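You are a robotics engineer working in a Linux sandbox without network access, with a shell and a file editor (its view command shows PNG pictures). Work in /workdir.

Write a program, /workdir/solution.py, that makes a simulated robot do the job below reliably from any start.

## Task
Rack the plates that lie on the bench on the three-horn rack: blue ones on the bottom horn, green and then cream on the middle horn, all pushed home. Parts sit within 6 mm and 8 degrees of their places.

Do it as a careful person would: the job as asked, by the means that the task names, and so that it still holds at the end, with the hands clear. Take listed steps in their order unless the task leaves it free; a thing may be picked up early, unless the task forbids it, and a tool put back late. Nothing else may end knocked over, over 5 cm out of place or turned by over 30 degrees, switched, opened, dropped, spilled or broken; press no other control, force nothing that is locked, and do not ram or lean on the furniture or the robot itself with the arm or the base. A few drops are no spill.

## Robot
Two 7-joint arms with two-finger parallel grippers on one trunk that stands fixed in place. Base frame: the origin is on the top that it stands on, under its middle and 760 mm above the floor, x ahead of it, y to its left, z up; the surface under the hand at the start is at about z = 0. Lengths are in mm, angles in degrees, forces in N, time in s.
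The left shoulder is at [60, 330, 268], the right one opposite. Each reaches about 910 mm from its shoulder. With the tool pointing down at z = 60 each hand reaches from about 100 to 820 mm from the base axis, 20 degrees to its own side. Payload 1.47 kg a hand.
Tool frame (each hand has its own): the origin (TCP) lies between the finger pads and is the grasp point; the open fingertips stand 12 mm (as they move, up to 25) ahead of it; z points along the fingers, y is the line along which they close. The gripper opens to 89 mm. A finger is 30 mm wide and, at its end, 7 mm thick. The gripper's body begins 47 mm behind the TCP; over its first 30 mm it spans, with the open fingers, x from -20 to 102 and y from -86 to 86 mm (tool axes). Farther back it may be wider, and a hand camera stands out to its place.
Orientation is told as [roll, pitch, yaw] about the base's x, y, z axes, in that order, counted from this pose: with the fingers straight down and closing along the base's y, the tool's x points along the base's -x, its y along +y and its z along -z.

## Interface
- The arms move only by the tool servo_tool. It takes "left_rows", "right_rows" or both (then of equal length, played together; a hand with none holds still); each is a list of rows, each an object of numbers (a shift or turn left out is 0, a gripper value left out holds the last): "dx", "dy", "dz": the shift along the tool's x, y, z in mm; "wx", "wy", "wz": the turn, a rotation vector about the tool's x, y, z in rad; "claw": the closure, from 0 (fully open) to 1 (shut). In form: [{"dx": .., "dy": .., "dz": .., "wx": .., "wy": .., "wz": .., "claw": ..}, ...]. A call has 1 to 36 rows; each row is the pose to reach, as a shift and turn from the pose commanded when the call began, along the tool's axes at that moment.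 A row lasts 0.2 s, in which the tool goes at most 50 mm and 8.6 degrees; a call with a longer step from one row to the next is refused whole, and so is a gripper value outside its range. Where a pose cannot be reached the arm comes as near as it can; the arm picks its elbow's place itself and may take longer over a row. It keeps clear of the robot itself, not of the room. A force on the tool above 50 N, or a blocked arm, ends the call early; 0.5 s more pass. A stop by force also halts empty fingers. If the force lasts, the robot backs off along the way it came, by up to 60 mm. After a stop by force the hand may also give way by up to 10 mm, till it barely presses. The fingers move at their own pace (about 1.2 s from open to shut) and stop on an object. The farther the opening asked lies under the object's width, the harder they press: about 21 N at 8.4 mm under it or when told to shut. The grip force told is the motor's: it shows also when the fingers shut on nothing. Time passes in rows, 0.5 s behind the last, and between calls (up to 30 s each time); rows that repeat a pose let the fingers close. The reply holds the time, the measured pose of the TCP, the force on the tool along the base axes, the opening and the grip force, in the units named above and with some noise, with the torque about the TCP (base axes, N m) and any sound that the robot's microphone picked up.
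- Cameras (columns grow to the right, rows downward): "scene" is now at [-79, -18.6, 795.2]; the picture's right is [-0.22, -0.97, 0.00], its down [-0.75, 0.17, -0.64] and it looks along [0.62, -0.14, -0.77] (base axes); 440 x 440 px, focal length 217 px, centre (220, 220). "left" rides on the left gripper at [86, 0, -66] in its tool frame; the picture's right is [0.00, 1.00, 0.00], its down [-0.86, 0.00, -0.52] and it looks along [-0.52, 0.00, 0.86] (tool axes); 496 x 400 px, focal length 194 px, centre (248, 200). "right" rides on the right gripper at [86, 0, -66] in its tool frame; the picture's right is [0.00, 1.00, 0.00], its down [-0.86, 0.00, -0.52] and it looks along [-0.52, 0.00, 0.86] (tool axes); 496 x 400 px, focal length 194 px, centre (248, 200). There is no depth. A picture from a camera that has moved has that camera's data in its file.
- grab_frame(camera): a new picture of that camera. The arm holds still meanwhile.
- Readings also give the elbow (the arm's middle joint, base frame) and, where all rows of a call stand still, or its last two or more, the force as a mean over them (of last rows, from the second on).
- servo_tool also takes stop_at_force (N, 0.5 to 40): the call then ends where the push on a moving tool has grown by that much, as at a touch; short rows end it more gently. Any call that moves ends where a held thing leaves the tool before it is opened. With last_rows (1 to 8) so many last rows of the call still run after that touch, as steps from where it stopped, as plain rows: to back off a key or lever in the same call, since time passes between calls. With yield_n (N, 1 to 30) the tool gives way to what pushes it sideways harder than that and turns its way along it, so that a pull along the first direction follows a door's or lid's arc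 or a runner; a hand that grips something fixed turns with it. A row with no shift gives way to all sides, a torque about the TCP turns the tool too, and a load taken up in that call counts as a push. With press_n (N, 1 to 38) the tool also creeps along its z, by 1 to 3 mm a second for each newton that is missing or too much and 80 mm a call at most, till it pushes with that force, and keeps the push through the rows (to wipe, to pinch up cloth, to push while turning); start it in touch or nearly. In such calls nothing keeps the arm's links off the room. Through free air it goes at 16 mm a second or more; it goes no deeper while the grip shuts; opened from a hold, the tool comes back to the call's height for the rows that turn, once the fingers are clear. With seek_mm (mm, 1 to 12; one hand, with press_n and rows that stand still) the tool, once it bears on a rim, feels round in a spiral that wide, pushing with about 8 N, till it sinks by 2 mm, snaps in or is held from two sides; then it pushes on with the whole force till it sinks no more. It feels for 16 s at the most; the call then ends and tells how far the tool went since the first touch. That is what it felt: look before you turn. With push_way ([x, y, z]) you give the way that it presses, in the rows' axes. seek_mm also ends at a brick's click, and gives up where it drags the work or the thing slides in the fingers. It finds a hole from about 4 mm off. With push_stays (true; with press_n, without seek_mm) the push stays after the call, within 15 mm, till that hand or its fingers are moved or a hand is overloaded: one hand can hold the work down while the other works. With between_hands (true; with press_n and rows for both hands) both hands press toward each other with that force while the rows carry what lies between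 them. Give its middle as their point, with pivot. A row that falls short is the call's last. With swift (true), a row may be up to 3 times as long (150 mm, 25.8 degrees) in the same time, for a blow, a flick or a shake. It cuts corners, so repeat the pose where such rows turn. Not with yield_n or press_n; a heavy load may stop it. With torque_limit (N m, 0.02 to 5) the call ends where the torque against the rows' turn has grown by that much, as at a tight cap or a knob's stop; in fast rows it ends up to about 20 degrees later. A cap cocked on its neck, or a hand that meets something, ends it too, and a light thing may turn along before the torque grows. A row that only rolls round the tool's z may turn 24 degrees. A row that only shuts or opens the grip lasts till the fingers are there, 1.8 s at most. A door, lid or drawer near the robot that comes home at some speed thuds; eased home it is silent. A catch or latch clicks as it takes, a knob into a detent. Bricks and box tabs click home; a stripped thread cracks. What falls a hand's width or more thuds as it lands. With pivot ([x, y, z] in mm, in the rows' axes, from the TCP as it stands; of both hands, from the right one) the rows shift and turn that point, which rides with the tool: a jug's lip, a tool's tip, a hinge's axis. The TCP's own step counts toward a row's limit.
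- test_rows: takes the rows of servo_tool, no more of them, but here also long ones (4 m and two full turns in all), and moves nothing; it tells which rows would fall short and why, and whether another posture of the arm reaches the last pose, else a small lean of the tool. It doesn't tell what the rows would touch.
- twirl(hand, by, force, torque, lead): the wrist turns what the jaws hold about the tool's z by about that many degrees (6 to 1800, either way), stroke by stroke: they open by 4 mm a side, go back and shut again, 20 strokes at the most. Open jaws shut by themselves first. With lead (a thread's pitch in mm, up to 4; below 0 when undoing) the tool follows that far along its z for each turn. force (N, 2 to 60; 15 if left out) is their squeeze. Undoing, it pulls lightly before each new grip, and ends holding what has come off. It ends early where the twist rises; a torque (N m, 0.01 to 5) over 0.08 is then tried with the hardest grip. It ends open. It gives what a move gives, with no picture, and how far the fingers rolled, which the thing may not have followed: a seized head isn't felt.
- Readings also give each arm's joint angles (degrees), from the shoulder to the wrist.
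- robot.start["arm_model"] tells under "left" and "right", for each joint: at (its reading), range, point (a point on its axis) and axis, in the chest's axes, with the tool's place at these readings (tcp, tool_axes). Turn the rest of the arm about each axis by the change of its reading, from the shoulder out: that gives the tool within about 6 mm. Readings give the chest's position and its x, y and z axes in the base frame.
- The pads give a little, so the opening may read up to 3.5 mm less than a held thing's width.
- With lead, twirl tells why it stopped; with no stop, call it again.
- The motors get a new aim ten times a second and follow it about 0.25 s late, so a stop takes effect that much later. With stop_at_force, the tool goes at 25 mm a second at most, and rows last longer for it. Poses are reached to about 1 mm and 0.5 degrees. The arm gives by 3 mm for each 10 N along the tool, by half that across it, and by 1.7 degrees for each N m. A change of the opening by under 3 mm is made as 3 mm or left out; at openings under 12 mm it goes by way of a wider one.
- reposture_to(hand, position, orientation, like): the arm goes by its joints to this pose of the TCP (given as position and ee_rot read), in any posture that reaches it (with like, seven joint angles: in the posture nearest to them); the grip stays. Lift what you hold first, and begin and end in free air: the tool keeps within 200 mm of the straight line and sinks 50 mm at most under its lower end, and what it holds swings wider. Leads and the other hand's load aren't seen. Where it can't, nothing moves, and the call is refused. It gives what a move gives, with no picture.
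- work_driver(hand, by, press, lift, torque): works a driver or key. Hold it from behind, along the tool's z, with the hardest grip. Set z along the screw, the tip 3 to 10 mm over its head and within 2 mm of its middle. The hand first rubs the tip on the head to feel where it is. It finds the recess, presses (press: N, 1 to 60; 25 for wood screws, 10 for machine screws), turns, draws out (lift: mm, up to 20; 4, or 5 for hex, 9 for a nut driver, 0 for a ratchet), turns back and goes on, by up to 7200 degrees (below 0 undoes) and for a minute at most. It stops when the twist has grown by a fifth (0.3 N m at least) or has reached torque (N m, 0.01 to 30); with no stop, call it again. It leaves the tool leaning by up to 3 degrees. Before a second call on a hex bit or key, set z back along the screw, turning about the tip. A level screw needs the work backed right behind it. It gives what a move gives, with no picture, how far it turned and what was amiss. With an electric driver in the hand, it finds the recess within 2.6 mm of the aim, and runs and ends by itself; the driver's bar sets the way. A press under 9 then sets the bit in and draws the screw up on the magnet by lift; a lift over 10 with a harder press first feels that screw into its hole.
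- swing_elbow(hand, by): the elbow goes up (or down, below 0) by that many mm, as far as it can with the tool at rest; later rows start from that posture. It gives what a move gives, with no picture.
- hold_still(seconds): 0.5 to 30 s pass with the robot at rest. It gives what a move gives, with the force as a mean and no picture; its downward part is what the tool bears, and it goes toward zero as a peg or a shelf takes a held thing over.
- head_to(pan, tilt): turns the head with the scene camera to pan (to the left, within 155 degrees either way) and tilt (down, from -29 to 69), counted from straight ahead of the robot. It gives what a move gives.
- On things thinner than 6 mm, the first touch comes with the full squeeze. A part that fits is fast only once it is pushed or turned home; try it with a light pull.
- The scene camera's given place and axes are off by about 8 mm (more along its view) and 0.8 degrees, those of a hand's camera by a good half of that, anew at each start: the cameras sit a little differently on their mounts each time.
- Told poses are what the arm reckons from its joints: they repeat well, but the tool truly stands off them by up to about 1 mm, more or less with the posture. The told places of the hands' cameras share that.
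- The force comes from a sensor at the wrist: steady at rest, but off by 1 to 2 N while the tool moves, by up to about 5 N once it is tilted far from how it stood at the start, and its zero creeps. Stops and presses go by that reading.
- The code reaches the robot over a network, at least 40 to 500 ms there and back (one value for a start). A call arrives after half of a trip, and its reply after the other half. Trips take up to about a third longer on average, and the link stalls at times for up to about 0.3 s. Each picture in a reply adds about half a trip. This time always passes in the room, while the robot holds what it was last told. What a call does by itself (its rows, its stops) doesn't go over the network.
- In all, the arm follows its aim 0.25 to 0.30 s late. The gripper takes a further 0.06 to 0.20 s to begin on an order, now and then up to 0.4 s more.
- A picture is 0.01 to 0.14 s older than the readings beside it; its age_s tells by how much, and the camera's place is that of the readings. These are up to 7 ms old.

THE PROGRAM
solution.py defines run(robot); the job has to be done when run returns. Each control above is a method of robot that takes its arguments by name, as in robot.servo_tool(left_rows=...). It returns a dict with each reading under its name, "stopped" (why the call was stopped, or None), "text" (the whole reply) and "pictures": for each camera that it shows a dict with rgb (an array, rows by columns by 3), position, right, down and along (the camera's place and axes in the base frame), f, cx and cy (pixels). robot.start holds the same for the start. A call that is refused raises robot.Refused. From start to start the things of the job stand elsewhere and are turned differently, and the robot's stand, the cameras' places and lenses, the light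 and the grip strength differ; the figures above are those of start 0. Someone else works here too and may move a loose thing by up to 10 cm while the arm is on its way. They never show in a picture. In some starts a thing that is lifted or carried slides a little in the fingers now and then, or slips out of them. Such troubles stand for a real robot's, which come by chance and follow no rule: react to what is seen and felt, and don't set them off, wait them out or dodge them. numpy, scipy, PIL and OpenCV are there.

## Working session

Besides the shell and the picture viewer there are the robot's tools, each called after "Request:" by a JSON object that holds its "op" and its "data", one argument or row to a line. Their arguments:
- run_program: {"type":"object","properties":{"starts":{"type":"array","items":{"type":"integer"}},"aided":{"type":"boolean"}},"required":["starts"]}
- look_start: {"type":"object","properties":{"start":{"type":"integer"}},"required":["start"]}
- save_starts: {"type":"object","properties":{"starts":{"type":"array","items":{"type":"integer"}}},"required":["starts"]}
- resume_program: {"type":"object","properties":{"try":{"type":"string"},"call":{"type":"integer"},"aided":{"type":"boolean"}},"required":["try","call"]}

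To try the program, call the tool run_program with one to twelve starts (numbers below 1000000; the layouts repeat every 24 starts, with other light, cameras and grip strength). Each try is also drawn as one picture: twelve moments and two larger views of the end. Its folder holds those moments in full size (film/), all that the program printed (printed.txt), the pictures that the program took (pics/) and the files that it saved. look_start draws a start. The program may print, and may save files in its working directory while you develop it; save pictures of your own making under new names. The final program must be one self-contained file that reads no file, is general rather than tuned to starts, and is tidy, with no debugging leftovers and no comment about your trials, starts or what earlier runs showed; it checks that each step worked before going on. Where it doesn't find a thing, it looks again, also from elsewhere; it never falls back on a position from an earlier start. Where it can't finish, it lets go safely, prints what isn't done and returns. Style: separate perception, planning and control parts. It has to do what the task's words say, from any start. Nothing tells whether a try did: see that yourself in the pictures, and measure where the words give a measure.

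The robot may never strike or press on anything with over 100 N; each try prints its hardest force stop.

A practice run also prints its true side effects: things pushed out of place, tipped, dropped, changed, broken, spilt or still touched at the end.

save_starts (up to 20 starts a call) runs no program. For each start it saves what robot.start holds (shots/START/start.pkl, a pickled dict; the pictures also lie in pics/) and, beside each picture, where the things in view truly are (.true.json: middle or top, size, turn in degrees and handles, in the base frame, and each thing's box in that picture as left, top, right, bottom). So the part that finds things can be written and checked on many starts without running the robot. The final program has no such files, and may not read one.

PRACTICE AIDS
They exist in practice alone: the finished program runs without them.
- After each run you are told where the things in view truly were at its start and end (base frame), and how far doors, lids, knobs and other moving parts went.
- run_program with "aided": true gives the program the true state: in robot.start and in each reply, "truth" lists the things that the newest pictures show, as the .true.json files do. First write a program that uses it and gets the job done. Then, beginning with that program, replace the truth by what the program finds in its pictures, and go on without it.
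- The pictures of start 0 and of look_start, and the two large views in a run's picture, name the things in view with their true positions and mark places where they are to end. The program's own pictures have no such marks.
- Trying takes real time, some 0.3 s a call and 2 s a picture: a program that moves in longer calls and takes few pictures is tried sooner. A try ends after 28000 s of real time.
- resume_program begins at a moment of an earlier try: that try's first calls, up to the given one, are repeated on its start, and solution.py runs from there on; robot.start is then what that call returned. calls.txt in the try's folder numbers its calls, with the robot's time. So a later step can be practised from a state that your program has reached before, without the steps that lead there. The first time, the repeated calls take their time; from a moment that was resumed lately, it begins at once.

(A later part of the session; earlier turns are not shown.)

```bash
cd /workdir && cat src/c_plan.py src/c_ways.py
```

```text
# ======================================================================================
# Planning: arm postures and free ways
# ======================================================================================


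class Arm:
    """Kinematics of one arm and a hull of balls round it. Works on many postures at once."""

    def __init__(self, start, hand):
        model = start["arm_model"][hand]
        chest = Pose(np.array(start["chest position"]), np.array(start["chest axes"]).T)
        self.at = np.array(model["at"])
        self.low, self.high = np.array(model["range"]).T
        self.points = np.array([chest.point(p) for p in model["point"]])
        self.axes = unit(np.array(model["axis"]) @ chest.R.T)
        self.tool = Pose(chest.point(model["tcp"]), chest.R @ np.array(model["tool_axes"]).T)
        self.cross = np.array([np.cross(np.eye(3), axis) for axis in self.axes])
        self.shoulder = self.points[0]
        self.link_balls = self._link_balls(1 if hand == "left" else -1)

    def _link_balls(self, side):
        """Rows of (link, x, y, z, radius). The links bend out along the joints' axes; the arms mirror each other."""
        shoulder, elbow, wrist, flange = self.points[[1, 3, 5, 6]]
        upper, z = unit(self.points[2] - shoulder), self.tool.R[:, 2]
        fore = self.axes[4] * np.sign(self.axes[4] @ (wrist - elbow))
        bend = wrist - 268 * fore
        a2, a4, a6 = side * self.axes[[1, 3, 5]]
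        balls = [(1, shoulder - 70 * a2, 62), (1, shoulder + 110 * upper - 70 * a2, 62),
                 (1, shoulder + 120 * upper, 58), (1, shoulder + 190 * upper, 54),
                 (2, (shoulder + 230 * upper + elbow) / 2, 54), (2, elbow - 15 * a4, 58), (2, elbow + 35 * a4, 54),
                 (3, elbow + 78 * a4, 58), (3, (elbow + bend) / 2 + 80 * a4, 52), (3, bend + 75 * a4, 58),
                 (3, bend + 30 * a4, 54), (3, bend - 8 * a4, 56), (3, wrist - 215 * fore, 50),
                 (3, wrist - 165 * fore, 48), (4, wrist - 120 * fore + 15 * a6, 48),
                 (4, wrist - 65 * fore + 55 * a6, 42), (4, wrist + 48 * a6, 48), (5, wrist - 12 * a6, 50),
                 (5, flange - 100 * z, 50), (5, flange - 50 * z, 47), (5, flange, 45)]
        return np.array([[link, *centre, radius] for link, centre, radius in balls])

    @staticmethod
    def hand_balls(opening):
        """Rows of (x, y, z, radius) in the tool frame: body, camera, knuckles and, the last four, fingers."""
        side = opening / 2
        pairs = [(20, -85, 38), (side * 0.6 + 38, -58, 22), (side + 10, -28, 18),
                 (side + 3, fingertip(opening) - 13, 15)]
        return np.array([(0, 0, -120, 44), (45, 0, -78, 28), (84, 0, -66, 26)]
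                        + [(0, sign * y, z, radius) for y, z, radius in pairs for sign in (-1, 1)], float)

    def _links(self, q):
        """Each link's turn and shift from its place in the model."""
        angle = np.radians(np.atleast_2d(q) - self.at)[:, :, None, None]
        own = np.eye(3) + np.sin(angle) * self.cross + (1 - np.cos(angle)) * (self.cross @ self.cross)
        own_shift = self.points - np.einsum("njab,jb->nja", own, self.points)
        R, t = own.copy(), own_shift.copy()
        for j in range(1, 7):
            t[:, j] = t[:, j - 1] + np.einsum("nab,nb->na", R[:, j - 1], own_shift[:, j])
            R[:, j] = R[:, j - 1] @ own[:, j]
        return R, t

    def pose(self, q):
        R, t = self._links(q)
        return Pose(R[0, 6] @ self.tool.p + t[0, 6], R[0, 6] @ self.tool.R)

    def balls(self, q, hand):
        """Middles, radii and links of the arm's balls and of the given balls in the tool frame."""
        R, t = self._links(q)
        link = np.r_[self.link_balls[:, 0], np.full(len(hand), 6)].astype(int)
        centres = np.vstack([self.link_balls[:, 1:4], self.tool.p + hand[:, :3] @ self.tool.R.T])
        radii = np.r_[self.link_balls[:, 4], hand[:, 3]]
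        return np.einsum("nmab,mb->nma", R[:, link], centres) + t[:, link], radii, link

    def step(self, q, goal):
        """The least joint motion toward the goal; also the error before it and the Jacobian."""
        R, t = self._links(q)
        tcp = R[:, 6] @ self.tool.p + t[:, 6]
        axes = np.einsum("njab,jb->nja", R, self.axes)
        arms = tcp[:, None] - np.einsum("njab,jb->nja", R, self.points) - t
        J = np.concatenate([np.cross(axes, arms) / 300, axes], axis=2).transpose(0, 2, 1)
        twist = Rotation.from_matrix(goal.R @ (R[:, 6] @ self.tool.R).transpose(0, 2, 1)).as_rotvec()
        error = np.c_[(goal.p - tcp) / 300, twist]
        Jt = J.transpose(0, 2, 1)
        change = (Jt @ np.linalg.solve(J @ Jt + 1e-3 * np.eye(6), error[:, :, None]))[:, :, 0]
        change /= np.maximum(1, np.abs(change).max(axis=1, keepdims=True) / 0.35)
        return np.clip(q + np.degrees(change), self.low, self.high), np.linalg.norm(error, axis=1), J

    def postures(self, goal, seeds):
        """The different postures for this pose that the seeds lead to."""
        q = seeds
        for _ in range(40):
            q, error, _ = self.step(q, goal)
        q = q[error < 1e-3]
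        return q[np.unique(np.round(q / 7), axis=0, return_index=True)[1]]

    def follow(self, q, poses):
        """The postures through which the servo takes the arm, and how much ease each start leaves.

        Ease is the least room to a joint's limit or a singular posture, in about degrees."""
        trail, ease = [], np.full(len(q), np.inf)
        for pose in poses:
            for _ in range(3):
                q, error, J = self.step(q, pose)
            room = np.minimum(q - self.low, self.high - q).min(axis=1)
            nimble = 150 * np.linalg.svd(J, compute_uv=False)[:, -1]
            ease = np.minimum(ease, np.where(error < 4e-3, np.minimum(room, nimble), -1))
            trail.append(q)
        return np.stack(trail, axis=1), ease


class Room:
    """What the arms must keep clear of; spare is how far off the rack's place may be."""

    FIXTURES = (((-90, -40, 0), (45, 40, 860)),                 # the head's mast
                ((-900, 440, 0), (900, 1200, 170)),             # the ends of the bench, where other things stand
                ((-900, -1200, 0), (100, -490, 220)),
                ((-900, -1200, 0), (560, -800, 40)))
    RACK_BOXES = (((-246, -39, 0), (-169, 39, 770)), ((-295, -92, 0), (-125, 92, 20)),      # post and foot
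                  ((-32, 173, 120), (-22, 267, 234)),                                       # the sign and its bracket
                  ((-200, 208, 155), (-25, 224, 190)), ((-205, 0, 155), (-185, 224, 190)))

    def __init__(self, rack=None, spare=0.0):
        base = Pose(np.zeros(3), np.eye(3))
        self.solids = [Box(base, np.array(low), np.array(high)) for low, high in self.FIXTURES]
        if rack is None:
            return
        self.solids += [Box(rack.frame, np.array(low) - spare, np.array(high) + spare) for low, high in self.RACK_BOXES]
        for name, horn in rack.horns.items():
            for depth, radius in zip((0, horn.seat, Rack.SEAT[name]), (Horn.RADIUS, *Rack.LOAD[name])):
                self.solids.append(horn.load(depth - spare, Horn.LENGTH, radius + spare))

    def distance(self, points):
        return np.min([solid.distance(points) for solid in self.solids], axis=0)


class Planner:
    """Plans for one arm while the other stands still."""

    PLATE_TOPS = 20.0
    MARGIN = 14.0
    EASE = 14.0

    def __init__(self, arm, room, other, other_q, opening, rng, hand_margin):
        self.arm, self.room, self.rng, self.hand_margin = arm, room, rng, hand_margin
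        self.hand = Arm.hand_balls(opening)
        centres, radii, _ = other.balls(other_q, Arm.hand_balls(FULL_OPENING))
        columns = [a.shoulder - Z * drop for a in (arm, other) for drop in (0, 70, 140, 210)]
        self.fixed = np.vstack([centres[0], columns]), np.r_[radii, [60] * len(columns)]

    def _gaps(self, q):
        """For each posture, each ball's distance to the room, the other arm and the arm itself."""
        centres, radii, link = self.arm.balls(q, self.hand)
        gaps = np.minimum(self.room.distance(centres), centres[..., 2] - self.PLATE_TOPS)
        inner, fore = link <= 2, link == 3
        for chosen, others, other_radii in ((link >= 3, *self.fixed),
                                            (inner, self.fixed[0][:-8], self.fixed[1][:-8]),
                                            (link >= 5, centres[:, None, inner], radii[inner]),
                                            (link == 6, centres[:, None, fore], radii[fore] - 10)):
            apart = np.linalg.norm(centres[:, chosen, None] - others, axis=-1) - other_radii
            gaps[:, chosen] = np.minimum(gaps[:, chosen], apart.min(axis=2))
        return gaps - radii

    def clearance(self, q):
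        return self._gaps(q).min(axis=1)

    def rate(self, q, way, slack=0.0):
        """For each posture, the cost of following the way from it by the servo; infinite where it can't."""
        trail, ease = self.arm.follow(q, [way[0]] + sweep(way, 35, 9))
        gaps = self._gaps(trail.reshape(-1, 7)).reshape(*trail.shape[:2], -1).min(axis=1)
        links, hand = gaps[:, :-len(self.hand)].min(axis=1), gaps[:, -len(self.hand):-4].min(axis=1)
        twisted = np.maximum(0, np.abs(trail[..., [2, 4]]).max(axis=1) - [35, 70]) @ [0.4, 0.1]
        cost = 0.06 * np.maximum(0, 55 - links) ** 2 + np.maximum(0, 30 - hand) + 2 * np.maximum(0, 30 - ease) + twisted
        room = np.min([links - self.MARGIN, hand - self.hand_margin, ease - self.EASE], axis=0)
        return np.where(room > -slack, cost, np.inf)

    def postures_for(self, way, now, tries=80):
        """Postures at the way's first pose from which the servo can follow it: (cost, posture), best first."""
        toward = way[0].p - self.arm.shoulder
        upright = np.array([bearing_of(toward), 0, 0, 90, 0, 60, 0])
        seeds = np.vstack([now, upright + self.rng.uniform(-1, 1, (tries, 7)) * [50, 40, 70, 50, 150, 70, 170]])
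        q = self.arm.postures(way[0], np.clip(seeds, self.arm.low, self.arm.high))
        if len(q):
            q = q[(self.clearance(q) > self.MARGIN) & (np.abs(q[:, 2]) < 100) & (q[:, 5] > 0)]
        if not len(q):
            return []
        cost = self.rate(q, way) + np.linalg.norm((q - now) * [1, 1, 1, 1, 0.7, 0.7, 0.4], axis=1) / 8
        return [(cost[i], q[i]) for i in np.argsort(cost) if np.isfinite(cost[i])]

    def choose(self, ways, now):
        """The handiest of these ways and the postures that lead to its start, or None."""
        options = [(cost, k, q) for k, way in enumerate(ways) for cost, q in self.postures_for(way, now)[:2]]
        for _, k, q in sorted(options, key=lambda option: option[0])[:4]:
            path = self.route(now, q)
            if path is not None:
                return ways[k], path
        return None

    def route(self, start, goal):
        """Postures from start to goal between which the joints can move straight, or None."""
        ends = np.array([start, goal])
        at_ends = self._gaps(ends) - 2

        def free(a, b):
            """No ball comes nearer to anything than it is at the ends, and farther from these it has room to spare."""
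            q = np.linspace(a, b, int(np.abs(b - a).max() / 2.0) + 2)
            from_ends = np.abs(q[:, None] - ends).max(axis=2)[..., None]
            wanted = (at_ends + 0.4 * np.maximum(0, from_ends - 5)).min(axis=1)
            return bool((self._gaps(q) > np.minimum(wanted, 2 * self.MARGIN)).all())

        if free(start, goal):
            return [start, goal]
        path = self._connect(start, goal, free)
        if path is None:
            return None
        for _ in range(3):
            path = [q for a, b in zip(path, path[1:]) for q in (a, (a + b) / 2)] + [goal]
            short, at = [start], 0
            while at < len(path) - 1:
                at = next((k for k in range(len(path) - 1, at + 1, -1) if free(path[at], path[k])), at + 1)
                short.append(path[at])
            path = short
        return path

    def _connect(self, start, goal, free):
        """Grows a tree of postures from either end until the two meet."""
        trees = [([start], [None]), ([goal], [None])]
        low = np.maximum(np.minimum(start, goal) - 70, self.arm.low + 8)
        high = np.minimum(np.maximum(start, goal) + 70, self.arm.high - 8)

        def grow(tree, target):
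            nodes, parents = tree
            near = int(np.argmin(np.linalg.norm(np.array(nodes) - target, axis=1)))
            reach = np.linalg.norm(target - nodes[near])
            new = nodes[near] + (target - nodes[near]) * min(1.0, 35 / max(reach, 1e-6))
            if not free(nodes[near], new):
                return False
            nodes.append(new)
            parents.append(near)
            return True

        def branch(tree):
            at, path = len(tree[0]) - 1, []
            while at is not None:
                path.append(tree[0][at])
                at = tree[1][at]
            return path

        for attempt in range(1500):
            mine, other = trees[attempt % 2], trees[1 - attempt % 2]
            if grow(mine, self.rng.uniform(low, high)):
                while grow(other, mine[0][-1]):
                    if np.allclose(other[0][-1], mine[0][-1]):
                        return branch(trees[0])[::-1] + branch(trees[1])[1:]
        return None


# ======================================================================================
# Planning: the tool's ways
# ======================================================================================

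HANDOVER = np.array([440.0, -80.0, 220.0])      # the plate's middle; its faces look left and right
HOVER = 130.0
FERRY_HEIGHT = 45.0
PUSH_OPENING = 62.0
PUSH_POINT = np.array([-15.0, 0.0, fingertip(PUSH_OPENING)])      # between the fingertips' leading corners
PUSH_SLANT = {"bottom": (52, 37), "middle": (58, 58)}      # at the tip and at the post; clear of sign and horns
STANDOFF = 45.0                                 # from the horn's tip to a held plate, while that is measured


def from_above(x, y, z, bearing, lean=0.0):
    """The tool pointing down with its camera toward the bearing, and leaning that way."""
    out = level(bearing)
    return Pose(np.array([x, y, z], float), tool_axes(-Z + np.tan(np.radians(lean)) * out, np.cross(out, Z)))


LOOKOUT = {"left": from_above(510, 230, 420, 0, 13), "right": from_above(530, -440, 420, 0, 13)}
CALIBRATION_POSES = {
    "left": [from_above(560, 130, 200, 70), from_above(560, -60, 170, -10), from_above(560, -20, 260, -90),
             from_above(470, 60, 150, -140, -15)],
    "right": [from_above(600, -280, 200, 70), from_above(600, -400, 170, -10), from_above(600, -360, 260, -90),
              from_above(560, -200, 150, -140, -15)]}
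SEARCH_POSES = {"left": [from_above(480, 220, 420, 90, 13), from_above(480, -40, 420, -90, 13)],
                "right": [from_above(520, -380, 420, 90, 13), from_above(600, -620, 420, -90, 13)]}


def looking(eye, aim):
    """The pose that puts the camera there, with this direction a little above the fingers in its picture."""
    R = tool_axes(aim, np.cross(Z, aim)) @ turn(Y, 14)
    return Pose(eye - R @ CAMERA, R)


FAR_SIGHTINGS = [looking(np.array([520.0, 60.0, 680.0]), level(-115)), looking(np.array([330.0, 80.0, 700.0]), level(-100))]


def sighting(horn, bearing, height, glance, distance=215.0):
    """A pose that shows the horn's tip, given the camera's bearing off the horn, its height angle and side-glance."""
    out = turn(Z, bearing) @ turn(horn.left, -height) @ unit(horn.axis * [1, 1, 0])
    return looking(horn.at(15) + distance * out, turn(Z, glance) @ -out)


def top_sightings(rack):
    """Shows the yellow plates, from far enough off for a rack whose place is known only roughly."""
    return [sighting(rack.horns["top"], 55, -15, 15, 270)]


def horn_sightings(rack):
    middle, bottom = rack.horns["middle"], rack.horns["bottom"]
    return [sighting(middle, 85, 5, 0), sighting(middle, 60, -30, 10), sighting(middle, 30, 5, 25),
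            sighting(bottom, 25, 15, 30), sighting(bottom, 55, 15, 5)]


def ring_width(kind):
    return kind.radius - PAD_IN_HOLE


def ring_opening(kind):
    return min(FULL_OPENING, ring_width(kind) + 16)


def ring_grip(plate, bearing, flip):
    """One finger in the hole, the other on the rim at this bearing, their tips just over the bench."""
    out = level(bearing)
    middle = (plate.kind.radius + PAD_IN_HOLE) / 2
    return Pose(np.array([*plate.xy, fingertip(ring_width(plate.kind)) + 1.5]) + middle * out, tool_axes(-Z, flip * out))


def over(grip):
    """Where the camera sees the whole plate before the grip."""
    return grip.back(HOVER).moved(-30 * grip.R[:, 0])


def presenting(kind, flip):
    """The ring grip once the plate stands upright at the handover, held from below."""
    flat = Plate(kind, np.zeros(2))
    grip, upright = ring_grip(flat, 90, flip), turn(X, -90)
    return Pose(HANDOVER + upright @ (grip.p - flat.centre), upright @ grip.R)


def lifting_way(plate, bearing, flip):
    """Over the plate, grip, lift, carry it flat, stand it upright and draw back."""
    grip, upright = ring_grip(plate, bearing, flip), presenting(plate.kind, flip)
    flat = ring_grip(Plate(plate.kind, HANDOVER[:2] + [20, 40]), 90, flip).moved(80 * Z)
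    return [over(grip), grip, grip.moved(70 * Z), flat, upright, upright.back(90)]


def free_bearings(plate, others, room):
    """The bearings at which the outer finger has room beside the rim."""
    bearings = []
    for bearing in np.arange(0, 360, 30):
        out = level(bearing)
        finger = [plate.centre + (plate.kind.radius + a) * out + b * np.cross(Z, out)
                  for a in (6, 22) for b in (-15, 0, 15)]
        gaps = [np.linalg.norm((finger - other.centre)[:, :2], axis=1).min() - other.kind.radius for other in others]
        if min(gaps + [room.distance(np.array(finger)).min()]) > 5:
            bearings.append(bearing)
    return bearings


def pinch(kind, centre, normal):
    """The upright plate held by its faces near its top, with the hand leaning to its left."""
    left = unit(np.cross(Z, normal))
    up = np.cross(normal, left)
    return Pose(centre + kind.pinch * turn(normal, -5) @ up, tool_axes(-left - up, normal))


def pinched_middle(kind):
    """Where that pinch has the plate's middle, in the tool frame."""
    tool = pinch(kind, np.zeros(3), X)
    return -tool.p @ tool.R


def threading_depth(horn):
    return min(32.0, horn.seat - 38)


def hanging_way(kind, horn):
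    """Up to the presented plate, pinch, carry it round the sign, thread it on and draw back."""
    take, on = pinch(kind, HANDOVER, Y), pinch(kind, horn.at(threading_depth(horn)), horn.axis)
    lane = horn.at(-125) + 200 * horn.left
    lane[2] = max(lane[2], HANDOVER[2])
    return [take.back(110), take, pinch(kind, lane, horn.axis), pinch(kind, horn.at(-90), horn.axis),
            pinch(kind, horn.at(-STANDOFF), horn.axis), on, on.back(80), on.back(80).moved(70 * horn.axis)]


def pushing(kind, horn, depth):
    """The fingers astride the horn with their tips at this depth, the hand coming from its upper left."""
    across = turn(horn.axis, -np.interp(depth, [5, 105], PUSH_SLANT[kind.horn])) @ horn.up
    R = tool_axes(-across - 0.35 * horn.axis, np.cross(horn.axis, across))
    return Pose(horn.at(depth) + 10 * across - R @ PUSH_POINT, R)


def pushing_way(kind, horn):
    """Before the horn, astride its tip, and on to where the plate is home."""
    return [pushing(kind, horn, depth) for depth in (-45, 5, horn.seat - kind.thickness)]


def crowding(plate, others, room, a, b):
    """How little room the plate and the hand over it have on straight tracks from a to b; 0 if enough."""
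    points = a[..., None, :] + np.linspace(0, 1, 20)[:, None] * (b - a)[..., None, :]

    def off_room(z):
        return room.distance(np.concatenate([points, np.full_like(points[..., :1], z)], axis=-1))

    gaps = [np.linalg.norm(points - other.xy, axis=-1) - other.kind.radius for other in others]
    gap = np.min(gaps + [off_room(10), off_room(70)], axis=0) - plate.kind.radius
    headroom = np.min([off_room(z) for z in (110, 170, 240, 380)], axis=0)
    return 0.1 * np.maximum(0, 20 - gap) + 0.3 * np.maximum(0, -gap) + np.maximum(0, 12 - 0.1 * headroom)


def ferrying_track(plate, others, room, shoulders):
    """Points over the bench, clear of the other plates if it can be, that lead to a free place that both hands reach."""
    def grid(xs, ys):
        return np.stack(np.meshgrid(xs, ys), axis=-1).reshape(-1, 2)

    def cost(a, b):
        return np.linalg.norm(b - a, axis=-1) * (1 + crowding(plate, others, room, a, b).mean(axis=-1))

    goals = grid(np.arange(440, 591, 25), np.arange(-160, 181, 30))
    reaches = np.linalg.norm(goals[:, None] - shoulders[:, :2], axis=2)
    goals = goals[(reaches < min(plate.kind.reach - 25, 640)).all(axis=1) & (np.linalg.norm(goals - plate.xy, axis=1) > 40)]
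    bends = grid(np.arange(440, 701, 35), np.arange(-760, 241, 50))
    total = (cost(plate.xy, bends)[:, None] + cost(bends[:, None], goals[None])
             + 1000 * crowding(plate, others, room, goals, goals)[:, 0] + 0.5 * np.linalg.norm(goals - HANDOVER[:2], axis=1))
    bend, goal = np.unravel_index(total.argmin(), total.shape)
    return [plate.xy, bends[bend], goals[goal]]


def wrist_side(xy, shoulder, rack):
    """Where the wrist likes to be beside this spot: toward the shoulder if it is far, away from the horns if near."""
    inward = shoulder - [*xy, shoulder[2]]
    far = np.clip((np.linalg.norm(inward) - 640) / 150, 0, 1)
    near_horns = np.clip((300 - np.linalg.norm(xy - rack.frame.p[:2])) / 120, 0, 1)
    return far * unit(inward) + near_horns * rack.frame.R @ [0.8, 0.6, 0]


def ferrying_way(kind, track, bearing, flip, shoulder, rack):
    """Over the plate, grip, carry it low along the track, set it down and rise."""
    bearings = np.unwrap([bearing_of(xy - shoulder[:2]) for xy in track], period=360)
    grips = [ring_grip(Plate(kind, xy), bearing + turned, flip) for xy, turned in zip(track, bearings - bearings[0])]
    hover = over(grips[0]).moved(45 * wrist_side(track[0], shoulder, rack))
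    return [hover, grips[0].moved(32 * Z), grips[0], *(grip.moved(FERRY_HEIGHT * Z) for grip in grips),
            grips[-1], grips[-1].moved(90 * Z)]


def dragging_way(plate, others, room, shoulder, rack, lean, flip):
    """Over the plate, the shut fingers down into its hole, draw it to a handier spot and rise.

    The fingers rise a little while they draw, since they would wedge the plate against the bench otherwise."""
    side = wrist_side(plate.xy, shoulder, rack)
    side = unit(side + 0.1 * level(bearing_of(shoulder[:2] - plate.xy)))
    swerves = np.arange(-75, 76, 15)
    goals = np.array([plate.xy + 70 * level(bearing_of(side) + swerve)[:2] for swerve in swerves])
    goal = goals[np.argmin(crowding(plate, others, room, plate.xy, goals).mean(axis=1) + np.abs(swerves) / 100)]
    R = tool_axes(-np.tan(np.radians(lean)) * side - Z, flip * side)
    hook = Pose(np.array([*plate.xy, 2.5 + 7 * abs(R[2, 1])]) - fingertip(0) * R[:, 2], R)
    drawn = hook.moved([*(goal - plate.xy), 5])
    return [over(hook), hook, drawn, drawn.back(70)]
```

```bash
cd /workdir && cat src/b_sight.py src/b_rack.py src/dbg.py src/x_dev.py; cat ana.py; ls; ls tries | tail -30
```

```text
# ======================================================================================
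# Perception: plates, the rack and the cameras' mounts, from pictures
# ======================================================================================

RAW_MOUNT = np.array([8.0, 8.0, 10.0, 0.8, 0.8, 0.8])           # how far off a camera may sit, in mm and degrees
CALIBRATED_MOUNT = np.array([0.5, 0.5, 0.5, 0.3, 0.3, 0.3])


class View:
    """A picture and where it was taken. mount is the camera's error: a shift and a turn in its own axes."""

    def __init__(self, picture, mount, above_fingers=True):
        axes = np.column_stack([picture[key] for key in ("right", "down", "along")])
        self.told = Pose(np.array(picture["position"], float), Rotation.from_matrix(axes).as_matrix())
        self.mount, self.f = mount, picture["f"]
        self.middle = np.array([picture["cx"], picture["cy"]]) - 0.5
        self.rgb = np.asarray(picture["rgb"], np.float32)
        self.size = np.array(self.rgb.shape[1::-1])
        self.free_rows = self.middle[1] + 0.09 * self.f if above_fingers else self.size[1]

    def remounted(self, mount):
        view = copy(self)
        view.mount = mount
        return view

    def eye(self, mount=None):
        mount = self.mount if mount is None else mount
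        return Pose(self.told.point(mount[:3]), self.told.R @ Rotation.from_rotvec(np.radians(mount[3:])).as_matrix())

    def project(self, points, mount=None):
        eye = self.eye(mount)
        local = (points - eye.p) @ eye.R
        return self.middle + self.f * local[..., :2] / np.maximum(local[..., 2:], 1e-3)

    def shows(self, pixels, border=1.0):
        return ((pixels >= border) & (pixels <= [self.size[0] - 1 - border, self.free_rows - 1 - border])).all(axis=-1)

    def colours(self, pixels):
        where = np.moveaxis(pixels[..., ::-1], -1, 0)
        return np.stack([map_coordinates(self.rgb[..., c], where, order=1, mode="nearest") for c in range(3)], axis=-1)


@dataclass
class Trace:
    """Points on a thing's outline and the edges found for them in a view."""
    view: View
    points: np.ndarray
    edges: np.ndarray
    outward: np.ndarray
    sought: int             # points in view
    share: float            # of the whole outline that was found

    @classmethod
    def follow(cls, view, points, normals, reach, strength, least):
        """Takes the strongest edge within reach pixels of each point; strength rates changes of colour."""
        pixels = view.project(points)
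        seen = view.shows(pixels, reach / 2)
        pixels, points = pixels[seen], points[seen]
        outward = unit(view.project(points + 0.1 * normals[seen]) - pixels)
        steps = np.arange(-reach - 2, reach + 2.1, 0.5)
        colours = view.colours(pixels[:, None] + steps[:, None] * outward[:, None])
        profile = strength(2 * gaussian_filter1d(colours, 1.6, axis=1, order=1))[:, 3:-3]
        peak = np.clip(profile.argmax(axis=1), 1, profile.shape[1] - 2)
        before, top, after = (profile[np.arange(len(peak)), peak + k] for k in (-1, 0, 1))
        found = (top > least) & (top > np.maximum(before, after))
        offset = steps[3:-3][peak] + 0.25 * (after - before) / np.maximum(2 * top - before - after, 1e-6)
        edges = pixels + offset[:, None] * outward
        return cls(view, points[found], edges[found], outward[found], len(found), found.sum() / max(1, len(seen)))

    def misses(self, shift=0.0, mount=None):
        """How far the edges lie outside the outline, in pixels, with the thing shifted so."""
        return np.einsum("na,na->n", self.edges - self.view.project(self.points + shift, mount), self.outward)


def robust_fit(misses, guess, noise=0.5):
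    return least_squares(misses, guess, loss="cauchy", f_scale=noise, x_scale="jac", max_nfev=40).x


def likeness(kind, colours, bench):
    """From 0 to 1: how much these colours look like that kind of plate beside a bench of this colour."""
    red, green, blue = np.moveaxis(np.log((colours + 8) / (bench + 8)), -1, 0)
    leafy = green - (red + blue) / 2
    tests = {"blue": [(blue - red - 0.28) / 0.16, (0.16 - leafy) / 0.1],
             "green": [(leafy - 0.2) / 0.12],
             "cream": [(red - blue - 0.17) / 0.12, (green - 0.5) / 0.3, (0.22 - leafy) / 0.08]}[kind.name]
    return np.clip(0.5 + np.min(tests, axis=0), 0, 1)


def trace_plate(view, plate, reach):
    points, normals = plate.disc.outline(view.eye().p)
    return Trace.follow(view, points, normals, reach, lambda change: -change @ plate.kind.tint, 3.0)


def fit_plate(view, plate, leeway):
    """The plate where its outline fits the picture, or None where it does not."""
    for reach in (10, 6, 4, 3):
        trace = trace_plate(view, plate, reach)
        if trace.share < 0.3:
            return None
        shift = robust_fit(lambda v: np.r_[trace.misses(v), np.full(20, (plate.lift + v[2]) / leeway / 4)], np.zeros(3),
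                           reach / 6)
        plate = Plate(plate.kind, plate.xy + shift[:2], plate.lift + shift[2])
    return plate if trace.share * np.mean(np.abs(trace.misses(shift)) < 1.2) > 0.38 else None


def find_plates(view, leeway=2.0):
    """The plates that lie flat on the bench in this view; leeway is how far off the camera's height may be."""
    cell = 4.0
    x, y = np.meshgrid(np.arange(-100, 950, cell), np.arange(-1100, 700, cell), indexing="ij")
    pixels = view.project(np.stack([x, y, np.full_like(x, 15.0)], axis=-1))
    seen = view.shows(pixels)
    if seen.sum() < 1000:
        return []
    colours = view.colours(pixels)
    darker = colours[seen][colours[seen].sum(axis=1) < np.percentile(colours[seen].sum(axis=1), 60)]
    bench = np.median(darker, axis=0)
    radii = cell * np.hypot(*np.mgrid[-30:31, -30:31])
    plates = []
    for kind in KINDS:
        like = likeness(kind, colours, bench) * seen

        def mean_over(inner, outer):
            kernel = ((radii >= inner) & (radii < outer)).astype(float)
            shown, alike = (cv2.filter2D(a, -1, kernel / kernel.sum(), borderType=cv2.BORDER_CONSTANT)
                            for a in (seen.astype(float), like))
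            return alike / np.maximum(shown, 0.6)

        score = (mean_over(HOLE_RADIUS + 6, kind.radius - 3) - 0.8 * mean_over(kind.radius + 6, kind.radius + 20)
                 - 0.3 * mean_over(0, HOLE_RADIUS - 6))
        while score.max() > 0.35:
            at = np.unravel_index(score.argmax(), score.shape)
            score[np.hypot(x - x[at], y - y[at]) < 1.5 * kind.radius] = 0
            plates.append(fit_plate(view, Plate(kind, np.array([x[at], y[at]])), leeway))
    return [plate for plate in plates if plate]


def calibrate(views, leeway):
    """The mount of a hand's camera that makes the plates agree between its views."""
    plates, sightings = [], []
    for view in views:
        for plate in find_plates(view, leeway):
            same = [k for k, known in enumerate(plates) if known.is_near(plate, 50)]
            if not same:
                plates.append(plate)
            sightings.append((same[0] if same else len(plates) - 1, plate, view))
    if len(sightings) - len(plates) < 5:
        raise Setback("too few plates are in view to calibrate the camera")
    kinds = [KINDS.index(plate.kind) for plate in plates]
    traces = [(k, np.r_[plates[k].xy - plate.xy, -plate.lift], trace_plate(view, plate, 3)) for k, plate, view in sightings]

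    def misses(v):
        mount, swell, shifts = v[:6], v[6:9], np.c_[v[9:].reshape(-1, 2), np.zeros(len(plates))]
        return np.concatenate([trace.misses(apart + shifts[k], mount) - swell[kinds[k]] for k, apart, trace in traces]
                              + [mount / 20, swell / 5])

    guess = np.r_[views[0].mount, np.zeros(3 + 2 * len(plates))]
    return robust_fit(misses, least_squares(misses, guess, loss="soft_l1", x_scale="jac", max_nfev=10).x)[:6]


def rack_traces(view, rack, reach):
    """The edges found for the post, the three horns and the yellow and grey plates that the rack already bears."""
    eye, top, bottom = view.eye().p, rack.horns["top"], rack.horns["bottom"]
    middle = rack.frame.point(Rack.POST_TOP * [1, 1, 0.5])
    girth = Rack.POST_WIDTH / 2 * np.abs(unit((eye - middle) * [1, 1, 0]) @ rack.frame.R).sum() - 1.0
    parts = [(Disc(middle, Z, girth, Rack.POST_TOP[2], 1.0), 30, darker),
             (top.load(120.5, 156.5, 87.5), 120, lambda change: change @ (-0.5, -0.5, 1.0)),
             (bottom.load(130.5, 156.5, 115.0), 60, lambda change: np.abs(darker(change)))]
    parts += [(horn.disc, 50, darker) for horn in rack.horns.values()]
    traces = []
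    for part, count, strength in parts:
        points, normals = part.outline(eye, count)
        rays = points[:, None] + np.arange(0, 250, 6)[:, None] * unit(eye - points)[:, None]
        free = np.min([other.distance(rays).min(axis=1) for other, _, _ in parts if other is not part], axis=0) > 2
        traces.append(Trace.follow(view, points[free], normals[free], reach, strength, 8.0))
    return traces


def darker(change):
    """Rates the change of colour out of a dark thing."""
    return change.mean(axis=-1)


def spot_rack(view):
    """Roughly where the rack stands: its post's dark top shows against the wall, with yellow beside it."""
    origins = np.stack(np.meshgrid(np.arange(150, 651, 6.0), np.arange(-850, -350, 12.0), np.arange(-24, 25, 6.0)),
                       axis=-1).reshape(-1, 3)
    tops = origins + Rack.POST_TOP
    ahead = unit((tops - view.eye().p) * [1, 1, 0])
    left = np.cross(Z, ahead)
    girth = Rack.POST_WIDTH / 2 * np.abs(ahead).sum(axis=1, keepdims=True)

    def seen(points):
        pixels = view.project(np.array(points))
        return view.colours(pixels) * view.shows(pixels)[..., None]

    def contrast(points, outward):
        outside, inside = (seen(np.array(points) + side * outward).mean(axis=(0, 2)) + 5 for side in (7, -7))
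        return (outside - inside) / (outside + inside)

    sides = [contrast([tops + side * girth * left - drop * Z for drop in (12, 25, 38)], side * left) for side in (1, -1)]
    cap = contrast([tops + 25 * ahead + share * girth * left for share in (-0.6, 0, 0.6)], Z)
    rim = [Rack([0, 0]).horns["top"].at(138) + 80 * turn(X, angle) @ Z for angle in range(0, 360, 20)]
    red, green, blue = np.moveaxis(seen([origins + point for point in rim]) + 5, -1, 0)
    yellow = np.mean((green > 2 * blue) & (red > 0.9 * green) & (red < 1.5 * green) & (red > 60), axis=0)
    score = np.min(sides + [cap], axis=0) + 0.3 * np.sqrt(yellow) - (origins[:, 2] / 100) ** 2
    return Rack(origins[score.argmax(), :2]) if score.max() > 0.4 else None


def fit_rack(views, rack, reaches, mount_leeway):
    """The rack where its outlines fit these views of one camera, and the share of the edges that agree with it."""
    mount = views[0].mount
    for reach in reaches:
        traces = [trace for view in views for trace in rack_traces(view.remounted(mount), rack, reach)]

        def misses(v):
            shift, twist = np.r_[v[:2], 0], np.radians(v[2]) * Z
            return np.concatenate([trace.misses(shift + np.cross(twist, trace.points - rack.frame.p), v[3:])
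                                   for trace in traces])

        def doubts(v):
            return np.r_[(rack.yaw + v[2]) / 5, (v[3:] - views[0].mount) / mount_leeway]

        v = robust_fit(lambda v: np.r_[misses(v), np.tile(doubts(v) / 5, 25)], np.r_[np.zeros(3), mount], reach / 5)
        agreement = np.sum(np.abs(misses(v)) < 1.0) / max(50, sum(trace.sought for trace in traces))
        rack, mount = Rack(rack.frame.p[:2] + v[:2], rack.yaw + v[2]), v[3:]
    return rack, agreement


def find_rack(views):
    """The rack, to within about 15 mm, from views of a camera that is not calibrated; None if it does not show."""
    rough = spot_rack(views[0])
    if rough is None:
        return None
    ahead = unit((rough.frame.point(Rack.POST_TOP) - views[0].eye().p) * [1, 1, 0])
    fits = [fit_rack(views, Rack(rough.frame.p[:2] + farther * ahead[:2]), (8, 5, 3, 2), RAW_MOUNT)
            for farther in (-40, 0, 40)]
    return max(fits, key=lambda fit: fit[1])[0]


def fit_held_plate(view, kind, centre, normal):
    """The middle of a plate that the camera sees edge-on between its fingers, and the share of its outline that fits."""
    for reach in (24, 12, 6, 3, 2):
        points, normals = Disc(centre, normal, kind.radius, kind.thickness).outline(view.eye().p, 240)
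        strength = (lambda change: -change @ kind.hue) if reach > 4 else (lambda change: np.linalg.norm(change, axis=-1))
        trace = Trace.follow(view, points, normals, reach, strength, 4.0)

        def misses(v):
            return trace.misses(v[:3] + np.cross(np.radians(v[3:]), trace.points - centre))

        v = robust_fit(lambda v: np.r_[misses(v), v[:3] / 100, v[3:] / 2], np.zeros(6), reach / 6)
        agreement = np.sum(np.abs(misses(v)) < 1.0) / max(50, trace.sought)
        centre, normal = centre + v[:3], Rotation.from_rotvec(np.radians(v[3:])).apply(normal)
    return centre, agreement


def find_held_plate(view, kind, centre, normal):
    """Where the pinched plate's middle is, which may have slid down from there; None if it does not show."""
    centre, agreement = max((fit_held_plate(view, kind, centre - slid * Z, normal) for slid in (0, 10, 20)),
                            key=lambda fit: fit[1])
    return centre if agreement > 0.5 else None
np.set_printoptions(precision=1,suppress=True,linewidth=220)
_F=open('calls.log','w')
def LOG(*a): LOG0(*a)
_print=print
def print(*a):
    LOG0(*a); _print(*a)
def LOG0(*a): _print(*a,file=_F,flush=True)
class Spy:
    """development only: logs each call"""
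    def __init__(s,robot,quiet=False):
        s.r=robot; s.start=robot.start; s.Refused=robot.Refused; s.n=0; s.truth=robot.start.get('truth'); s.quiet=quiet
    def __getattr__(s,name):
        f=getattr(s.r,name)
        def call(**kw):
            try: r=f(**kw)
            except s.Refused as e:
                LOG('  REFUSED',name,e); raise
            s.n+=1
            if r.get('truth'): s.truth=r['truth']
            hs=[h for h in('left','right') if kw.get('hand')==h or h+'_rows' in kw] or (['left','right'] if name=='hold_still' else [])
            opt={k:v for k,v in kw.items() if k in('stop_at_force','press_n','yield_n','camera')}
            if name=='hold_still': hs=['right']
            if not hs: LOG(f'  #{s.n} {name} {opt}')
            for k in hs:
                LOG(f"  #{s.n} {name[:5]}{len(kw.get(k+'_rows',[])) or ''} {k[0]} t{r['time_s']} p{r[k+'_position']} e{np.round(r[k+'_ee_rot'],1).tolist()} F{r[k+'_contact_force']} T{r[k+'_torque']} g{r[k+'_finger_gap']}/{r[k+'_grip_force']} q{np.round(r[k+'_joint angles']).astype(int).tolist()} {opt or ''} {'STOP '+r['stopped'][11:75] if r['stopped'] else ''}".replace(', ',','))
            extra=[l for l in r['text'].split('\n') if 'joints allow' not in l and l!='taken' and 'changed by as much as was asked' not in l and not l.startswith(('left_','right_','chest','head','time_s','truth'))]
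            if extra: LOG('     !',extra)
            return r
        return call
    def near(s,p):
        x=min(s.truth,key=lambda x:np.linalg.norm(np.array(x['centre'])-p)); LOG('   truth',x['name'][:8],x['centre'],'tilt',x['tilt'],'yaw',x['yaw']); return x


import pickle, traceback
_plain_run = run
class DScout(Scout):
    log=[]
    def view(s,camera,above_fingers=True):
        v=super().view(camera,above_fingers); r=s.body.robot
        s.log.append(dict(n=r.n,cam=camera,tag='band' if not above_fingers else '',truth=r.truth,mount=s.mounts[camera].copy(),pose={h:(s.body.pose(h).p,s.body.pose(h).R) for h in OTHER}))
        pickle.dump(s.log,open('log.pkl','wb')); return v
    def set_rack(s,rack,spare=0.0):
        super().set_rack(rack,spare); LOG0('@@ rack',rack.frame.p,round(rack.yaw,2),[(h.count,round(float(h.seat),1)) for h in rack.horns.values()])
        if not spare: LOG0('@@ mounts',s.mounts['left'].round(2).tolist(),s.mounts['right'].round(2).tolist())
    def survey(s,thorough=False):
        p=super().survey(thorough); LOG0('@@ survey',thorough,[(q.kind.name[0],*np.round(q.xy).astype(int).tolist()) for q in p]); return p
    def offset_of(s,plate,hand):
        o=super().offset_of(plate,hand); LOG0('@@ hover',hand,plate.kind.name,plate.xy,'offset',o); return o
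    def plate_in_hand(s,kind):
        h=super().plate_in_hand(kind); LOG0('@@ held',kind.name,'slip',s.body.pose('right').R@(h-pinched_middle(kind))); return h
class DHands(Hands):
    def push(s,kind,horn,depth,slack):
        r=super().push(kind,horn,depth,slack); LOG0('@@ push',kind.name,'aim',round(depth,1),'reached',np.round(r,1)); return r
class DJob(Job):
    def work(s):
        super().work(); h=s.scout.rack.horns
        s.scout.views_from('right',[sighting(h['bottom'],55,15,5),sighting(h['middle'],85,5,0)])
Scout,Hands,Job=DScout,DHands,DJob
def run(robot):
    _plain_run(Spy(robot))
import sys,glob,re,pickle,numpy as np
np.set_printoptions(precision=1,suppress=True,linewidth=200)
for d in sorted(sum((glob.glob(f'runs/{p}*') for p in sys.argv[1:]),[])):
    L=open(d+'/calls.log').read().split('\n')
    print('==',d)
    racks=[l[8:].split('[(')[0] for l in L if l.startswith('@@ rack')]; print('  rack',racks[:3])
    sl=np.array([np.array(re.search(r'\[(.*)\]',l).group(1).split(),float) for l in L if l.startswith('@@ held')])
    if len(sl): print('  held',len(sl),'mean',sl.mean(0),'max',abs(sl).max(0))
    of=np.array([np.array(re.findall(r'\[(.*?)\]',l)[-1].split(),float) for l in L if l.startswith('@@ hover')])
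    if len(of): print('  hover',len(of),'max',abs(of).max(0))
    print('  push',[re.sub(r'@@ push (.)\w+ aim ([\d.]+) reached \[ *([\d.]+) +([\d.-]+) *\]',r'\1 \2>\3/\4',l) for l in L if l.startswith('@@ push')])
    for i,l in enumerate(L):
        if l.startswith(('Start','Try','Not','Rack')) or 'REFUSED' in l or 'True' in l and 'survey' in l or 'STOP' in l or l.startswith('     !'): print('  ',l[:230])
ana.py
build.sh
buildx.sh
calls.log
carve.py
colstat.py
dev.py
e1.py
e2.py
e3.py
e4.py
e5.py
geo.py
kin.py
lib0.py
mont.py
moved.py
pics
runs
shots
solution.py
src
src_v1
start0
t1.py
t10.py
t11.py
t12.py
t13.py
t14.py
t15.py
t16.py
t17.py
t18.py
t19.py
t2.py
t20.py
t21.py
t22.py
t23.py
t3.py
t4.py
t5.py
t6.py
t7.py
t8.py
t9.pyls: cannot access 'tries': No such file or directory
```

```bash
cd /workdir && ls runs | tail -30; for d in runs/031*; do echo $d; grep -c "" $d/calls.log; cat $d/printed.txt | head -30; done
```

```text
027_start34
028_start54
029_start50
029_start51
029_start52
029_start53
029_start55
029_start56
029_start58
029_start61
029_start66
029_start68
029_start70
029_start71
030_start100
030_start101
030_start105
030_start108
031_start104
031_start109
031_start110
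031_start111
031_start112
031_start113
031_start114
031_start115
031_start116
031_start117
031_start98
031_start99
runs/031_start104
26
Trying again: the right arm has no free way.
Trying again: the right arm has no free way.
Racked 0 blue, 0 green, 0 cream.
Not done: the right arm has no free way.
Not done: no blue plate was found.
Not done: no green plate was found.
Not done: no cream plate was found.
runs/031_start109
920
Racked 3 blue, 4 green, 4 cream.
runs/031_start110
1316
Starting over: the plate does not go on the horn.
Starting over: the plate came down on something.
Starting over: the plate does not go on the horn.
Starting over: the plate came down on something.
Starting over: the plate does not go on the horn.
Racked 3 blue, 4 green, 4 cream.
runs/031_start111
940
Starting over: the plate came down on something.
Racked 3 blue, 4 green, 4 cream.
runs/031_start112
1641
Starting over: the plate does not go on the horn.
Starting over: the plate came down on something.
Starting over: the plate came down on something.
Starting over: the plate does not go on the horn.
Starting over: the plate came down on something.
Starting over: the plate came down on something.
Starting over: the plate does not go on the horn.
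Trying again: the left hand does not hold the plate.
Starting over: a finger of the left hand met something.
Starting over: a finger of the left hand met something.
Starting over: a finger of the left hand met something.
Starting over: the right hand does not hold the plate.
Starting over: the left hand does not hold the plate.
Starting over: the blue plate is not where it was.
Starting over: the blue plate is not where it was.
Starting over: the blue plate is not where it was.
Starting over: the plate came down on something.
Starting over: the blue plate is not where it was.
Starting over: the plate came down on something.
Starting over: the plate does not go on the horn.
Starting over: the plate does not go on the horn.
Starting over: the plate came down on something.
Starting over: the plate does not go on the horn.
Starting over: the plate does not go on the horn.
Starting over: the plate came down on something.
Starting over: the plate does not go on the horn.
Starting over: the plate does not go on the horn.
Racked 0 blue, 3 green, 0 cream.
Not done: the cream plates have to wait for those that go on before them.
Not done: 3 of the blue plates not racked.
runs/031_start113
943
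Racked 3 blue, 4 green, 4 cream.
runs/031_start114
1040
Starting over: the plate does not go on the horn.
Racked 3 blue, 4 green, 4 cream.
runs/031_start115
1072
Starting over: the plate does not go on the horn.
Starting over: the plate came down on something.
Starting over: the plate came down on something.
Racked 3 blue, 4 green, 4 cream.
runs/031_start116
1328
Starting over: the plate does not go on the horn.
Starting over: the plate does not go on the horn.
Starting over: the plate does not go on the horn.
Racked 3 blue, 4 green, 4 cream.
runs/031_start117
1715
Starting over: the plate does not go on the horn.
Starting over: the plate came down on something.
Starting over: the plate came down on something.
Starting over: the plate does not go on the horn.
Starting over: the plate came down on something.
Starting over: the plate came down on something.
Starting over: the plate does not go on the horn.
Starting over: the plate does not go on the horn.
Starting over: the plate does not go on the horn.
Starting over: the plate came down on something.
Starting over: the plate does not go on the horn.
Racked 2 blue, 4 green, 4 cream.
Not done: 1 of the blue plates not racked.
runs/031_start98
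1216
Starting over: the plate does not go on the horn.
Starting over: the plate came down on something.
Starting over: the plate does not go on the horn.
Starting over: a finger of the right hand met something.
Racked 3 blue, 4 green, 4 cream.
runs/031_start99
1553
Starting over: the plate does not go on the horn.
Starting over: the plate came down on something.
Starting over: the plate came down on something.
Starting over: the plate does not go on the horn.
Starting over: the plate came down on something.
Starting over: the plate came down on something.
Starting over: the plate does not go on the horn.
Starting over: the plate does not go on the horn.
Starting over: the plate does not go on the horn.
Racked 3 blue, 4 green, 4 cream.
```

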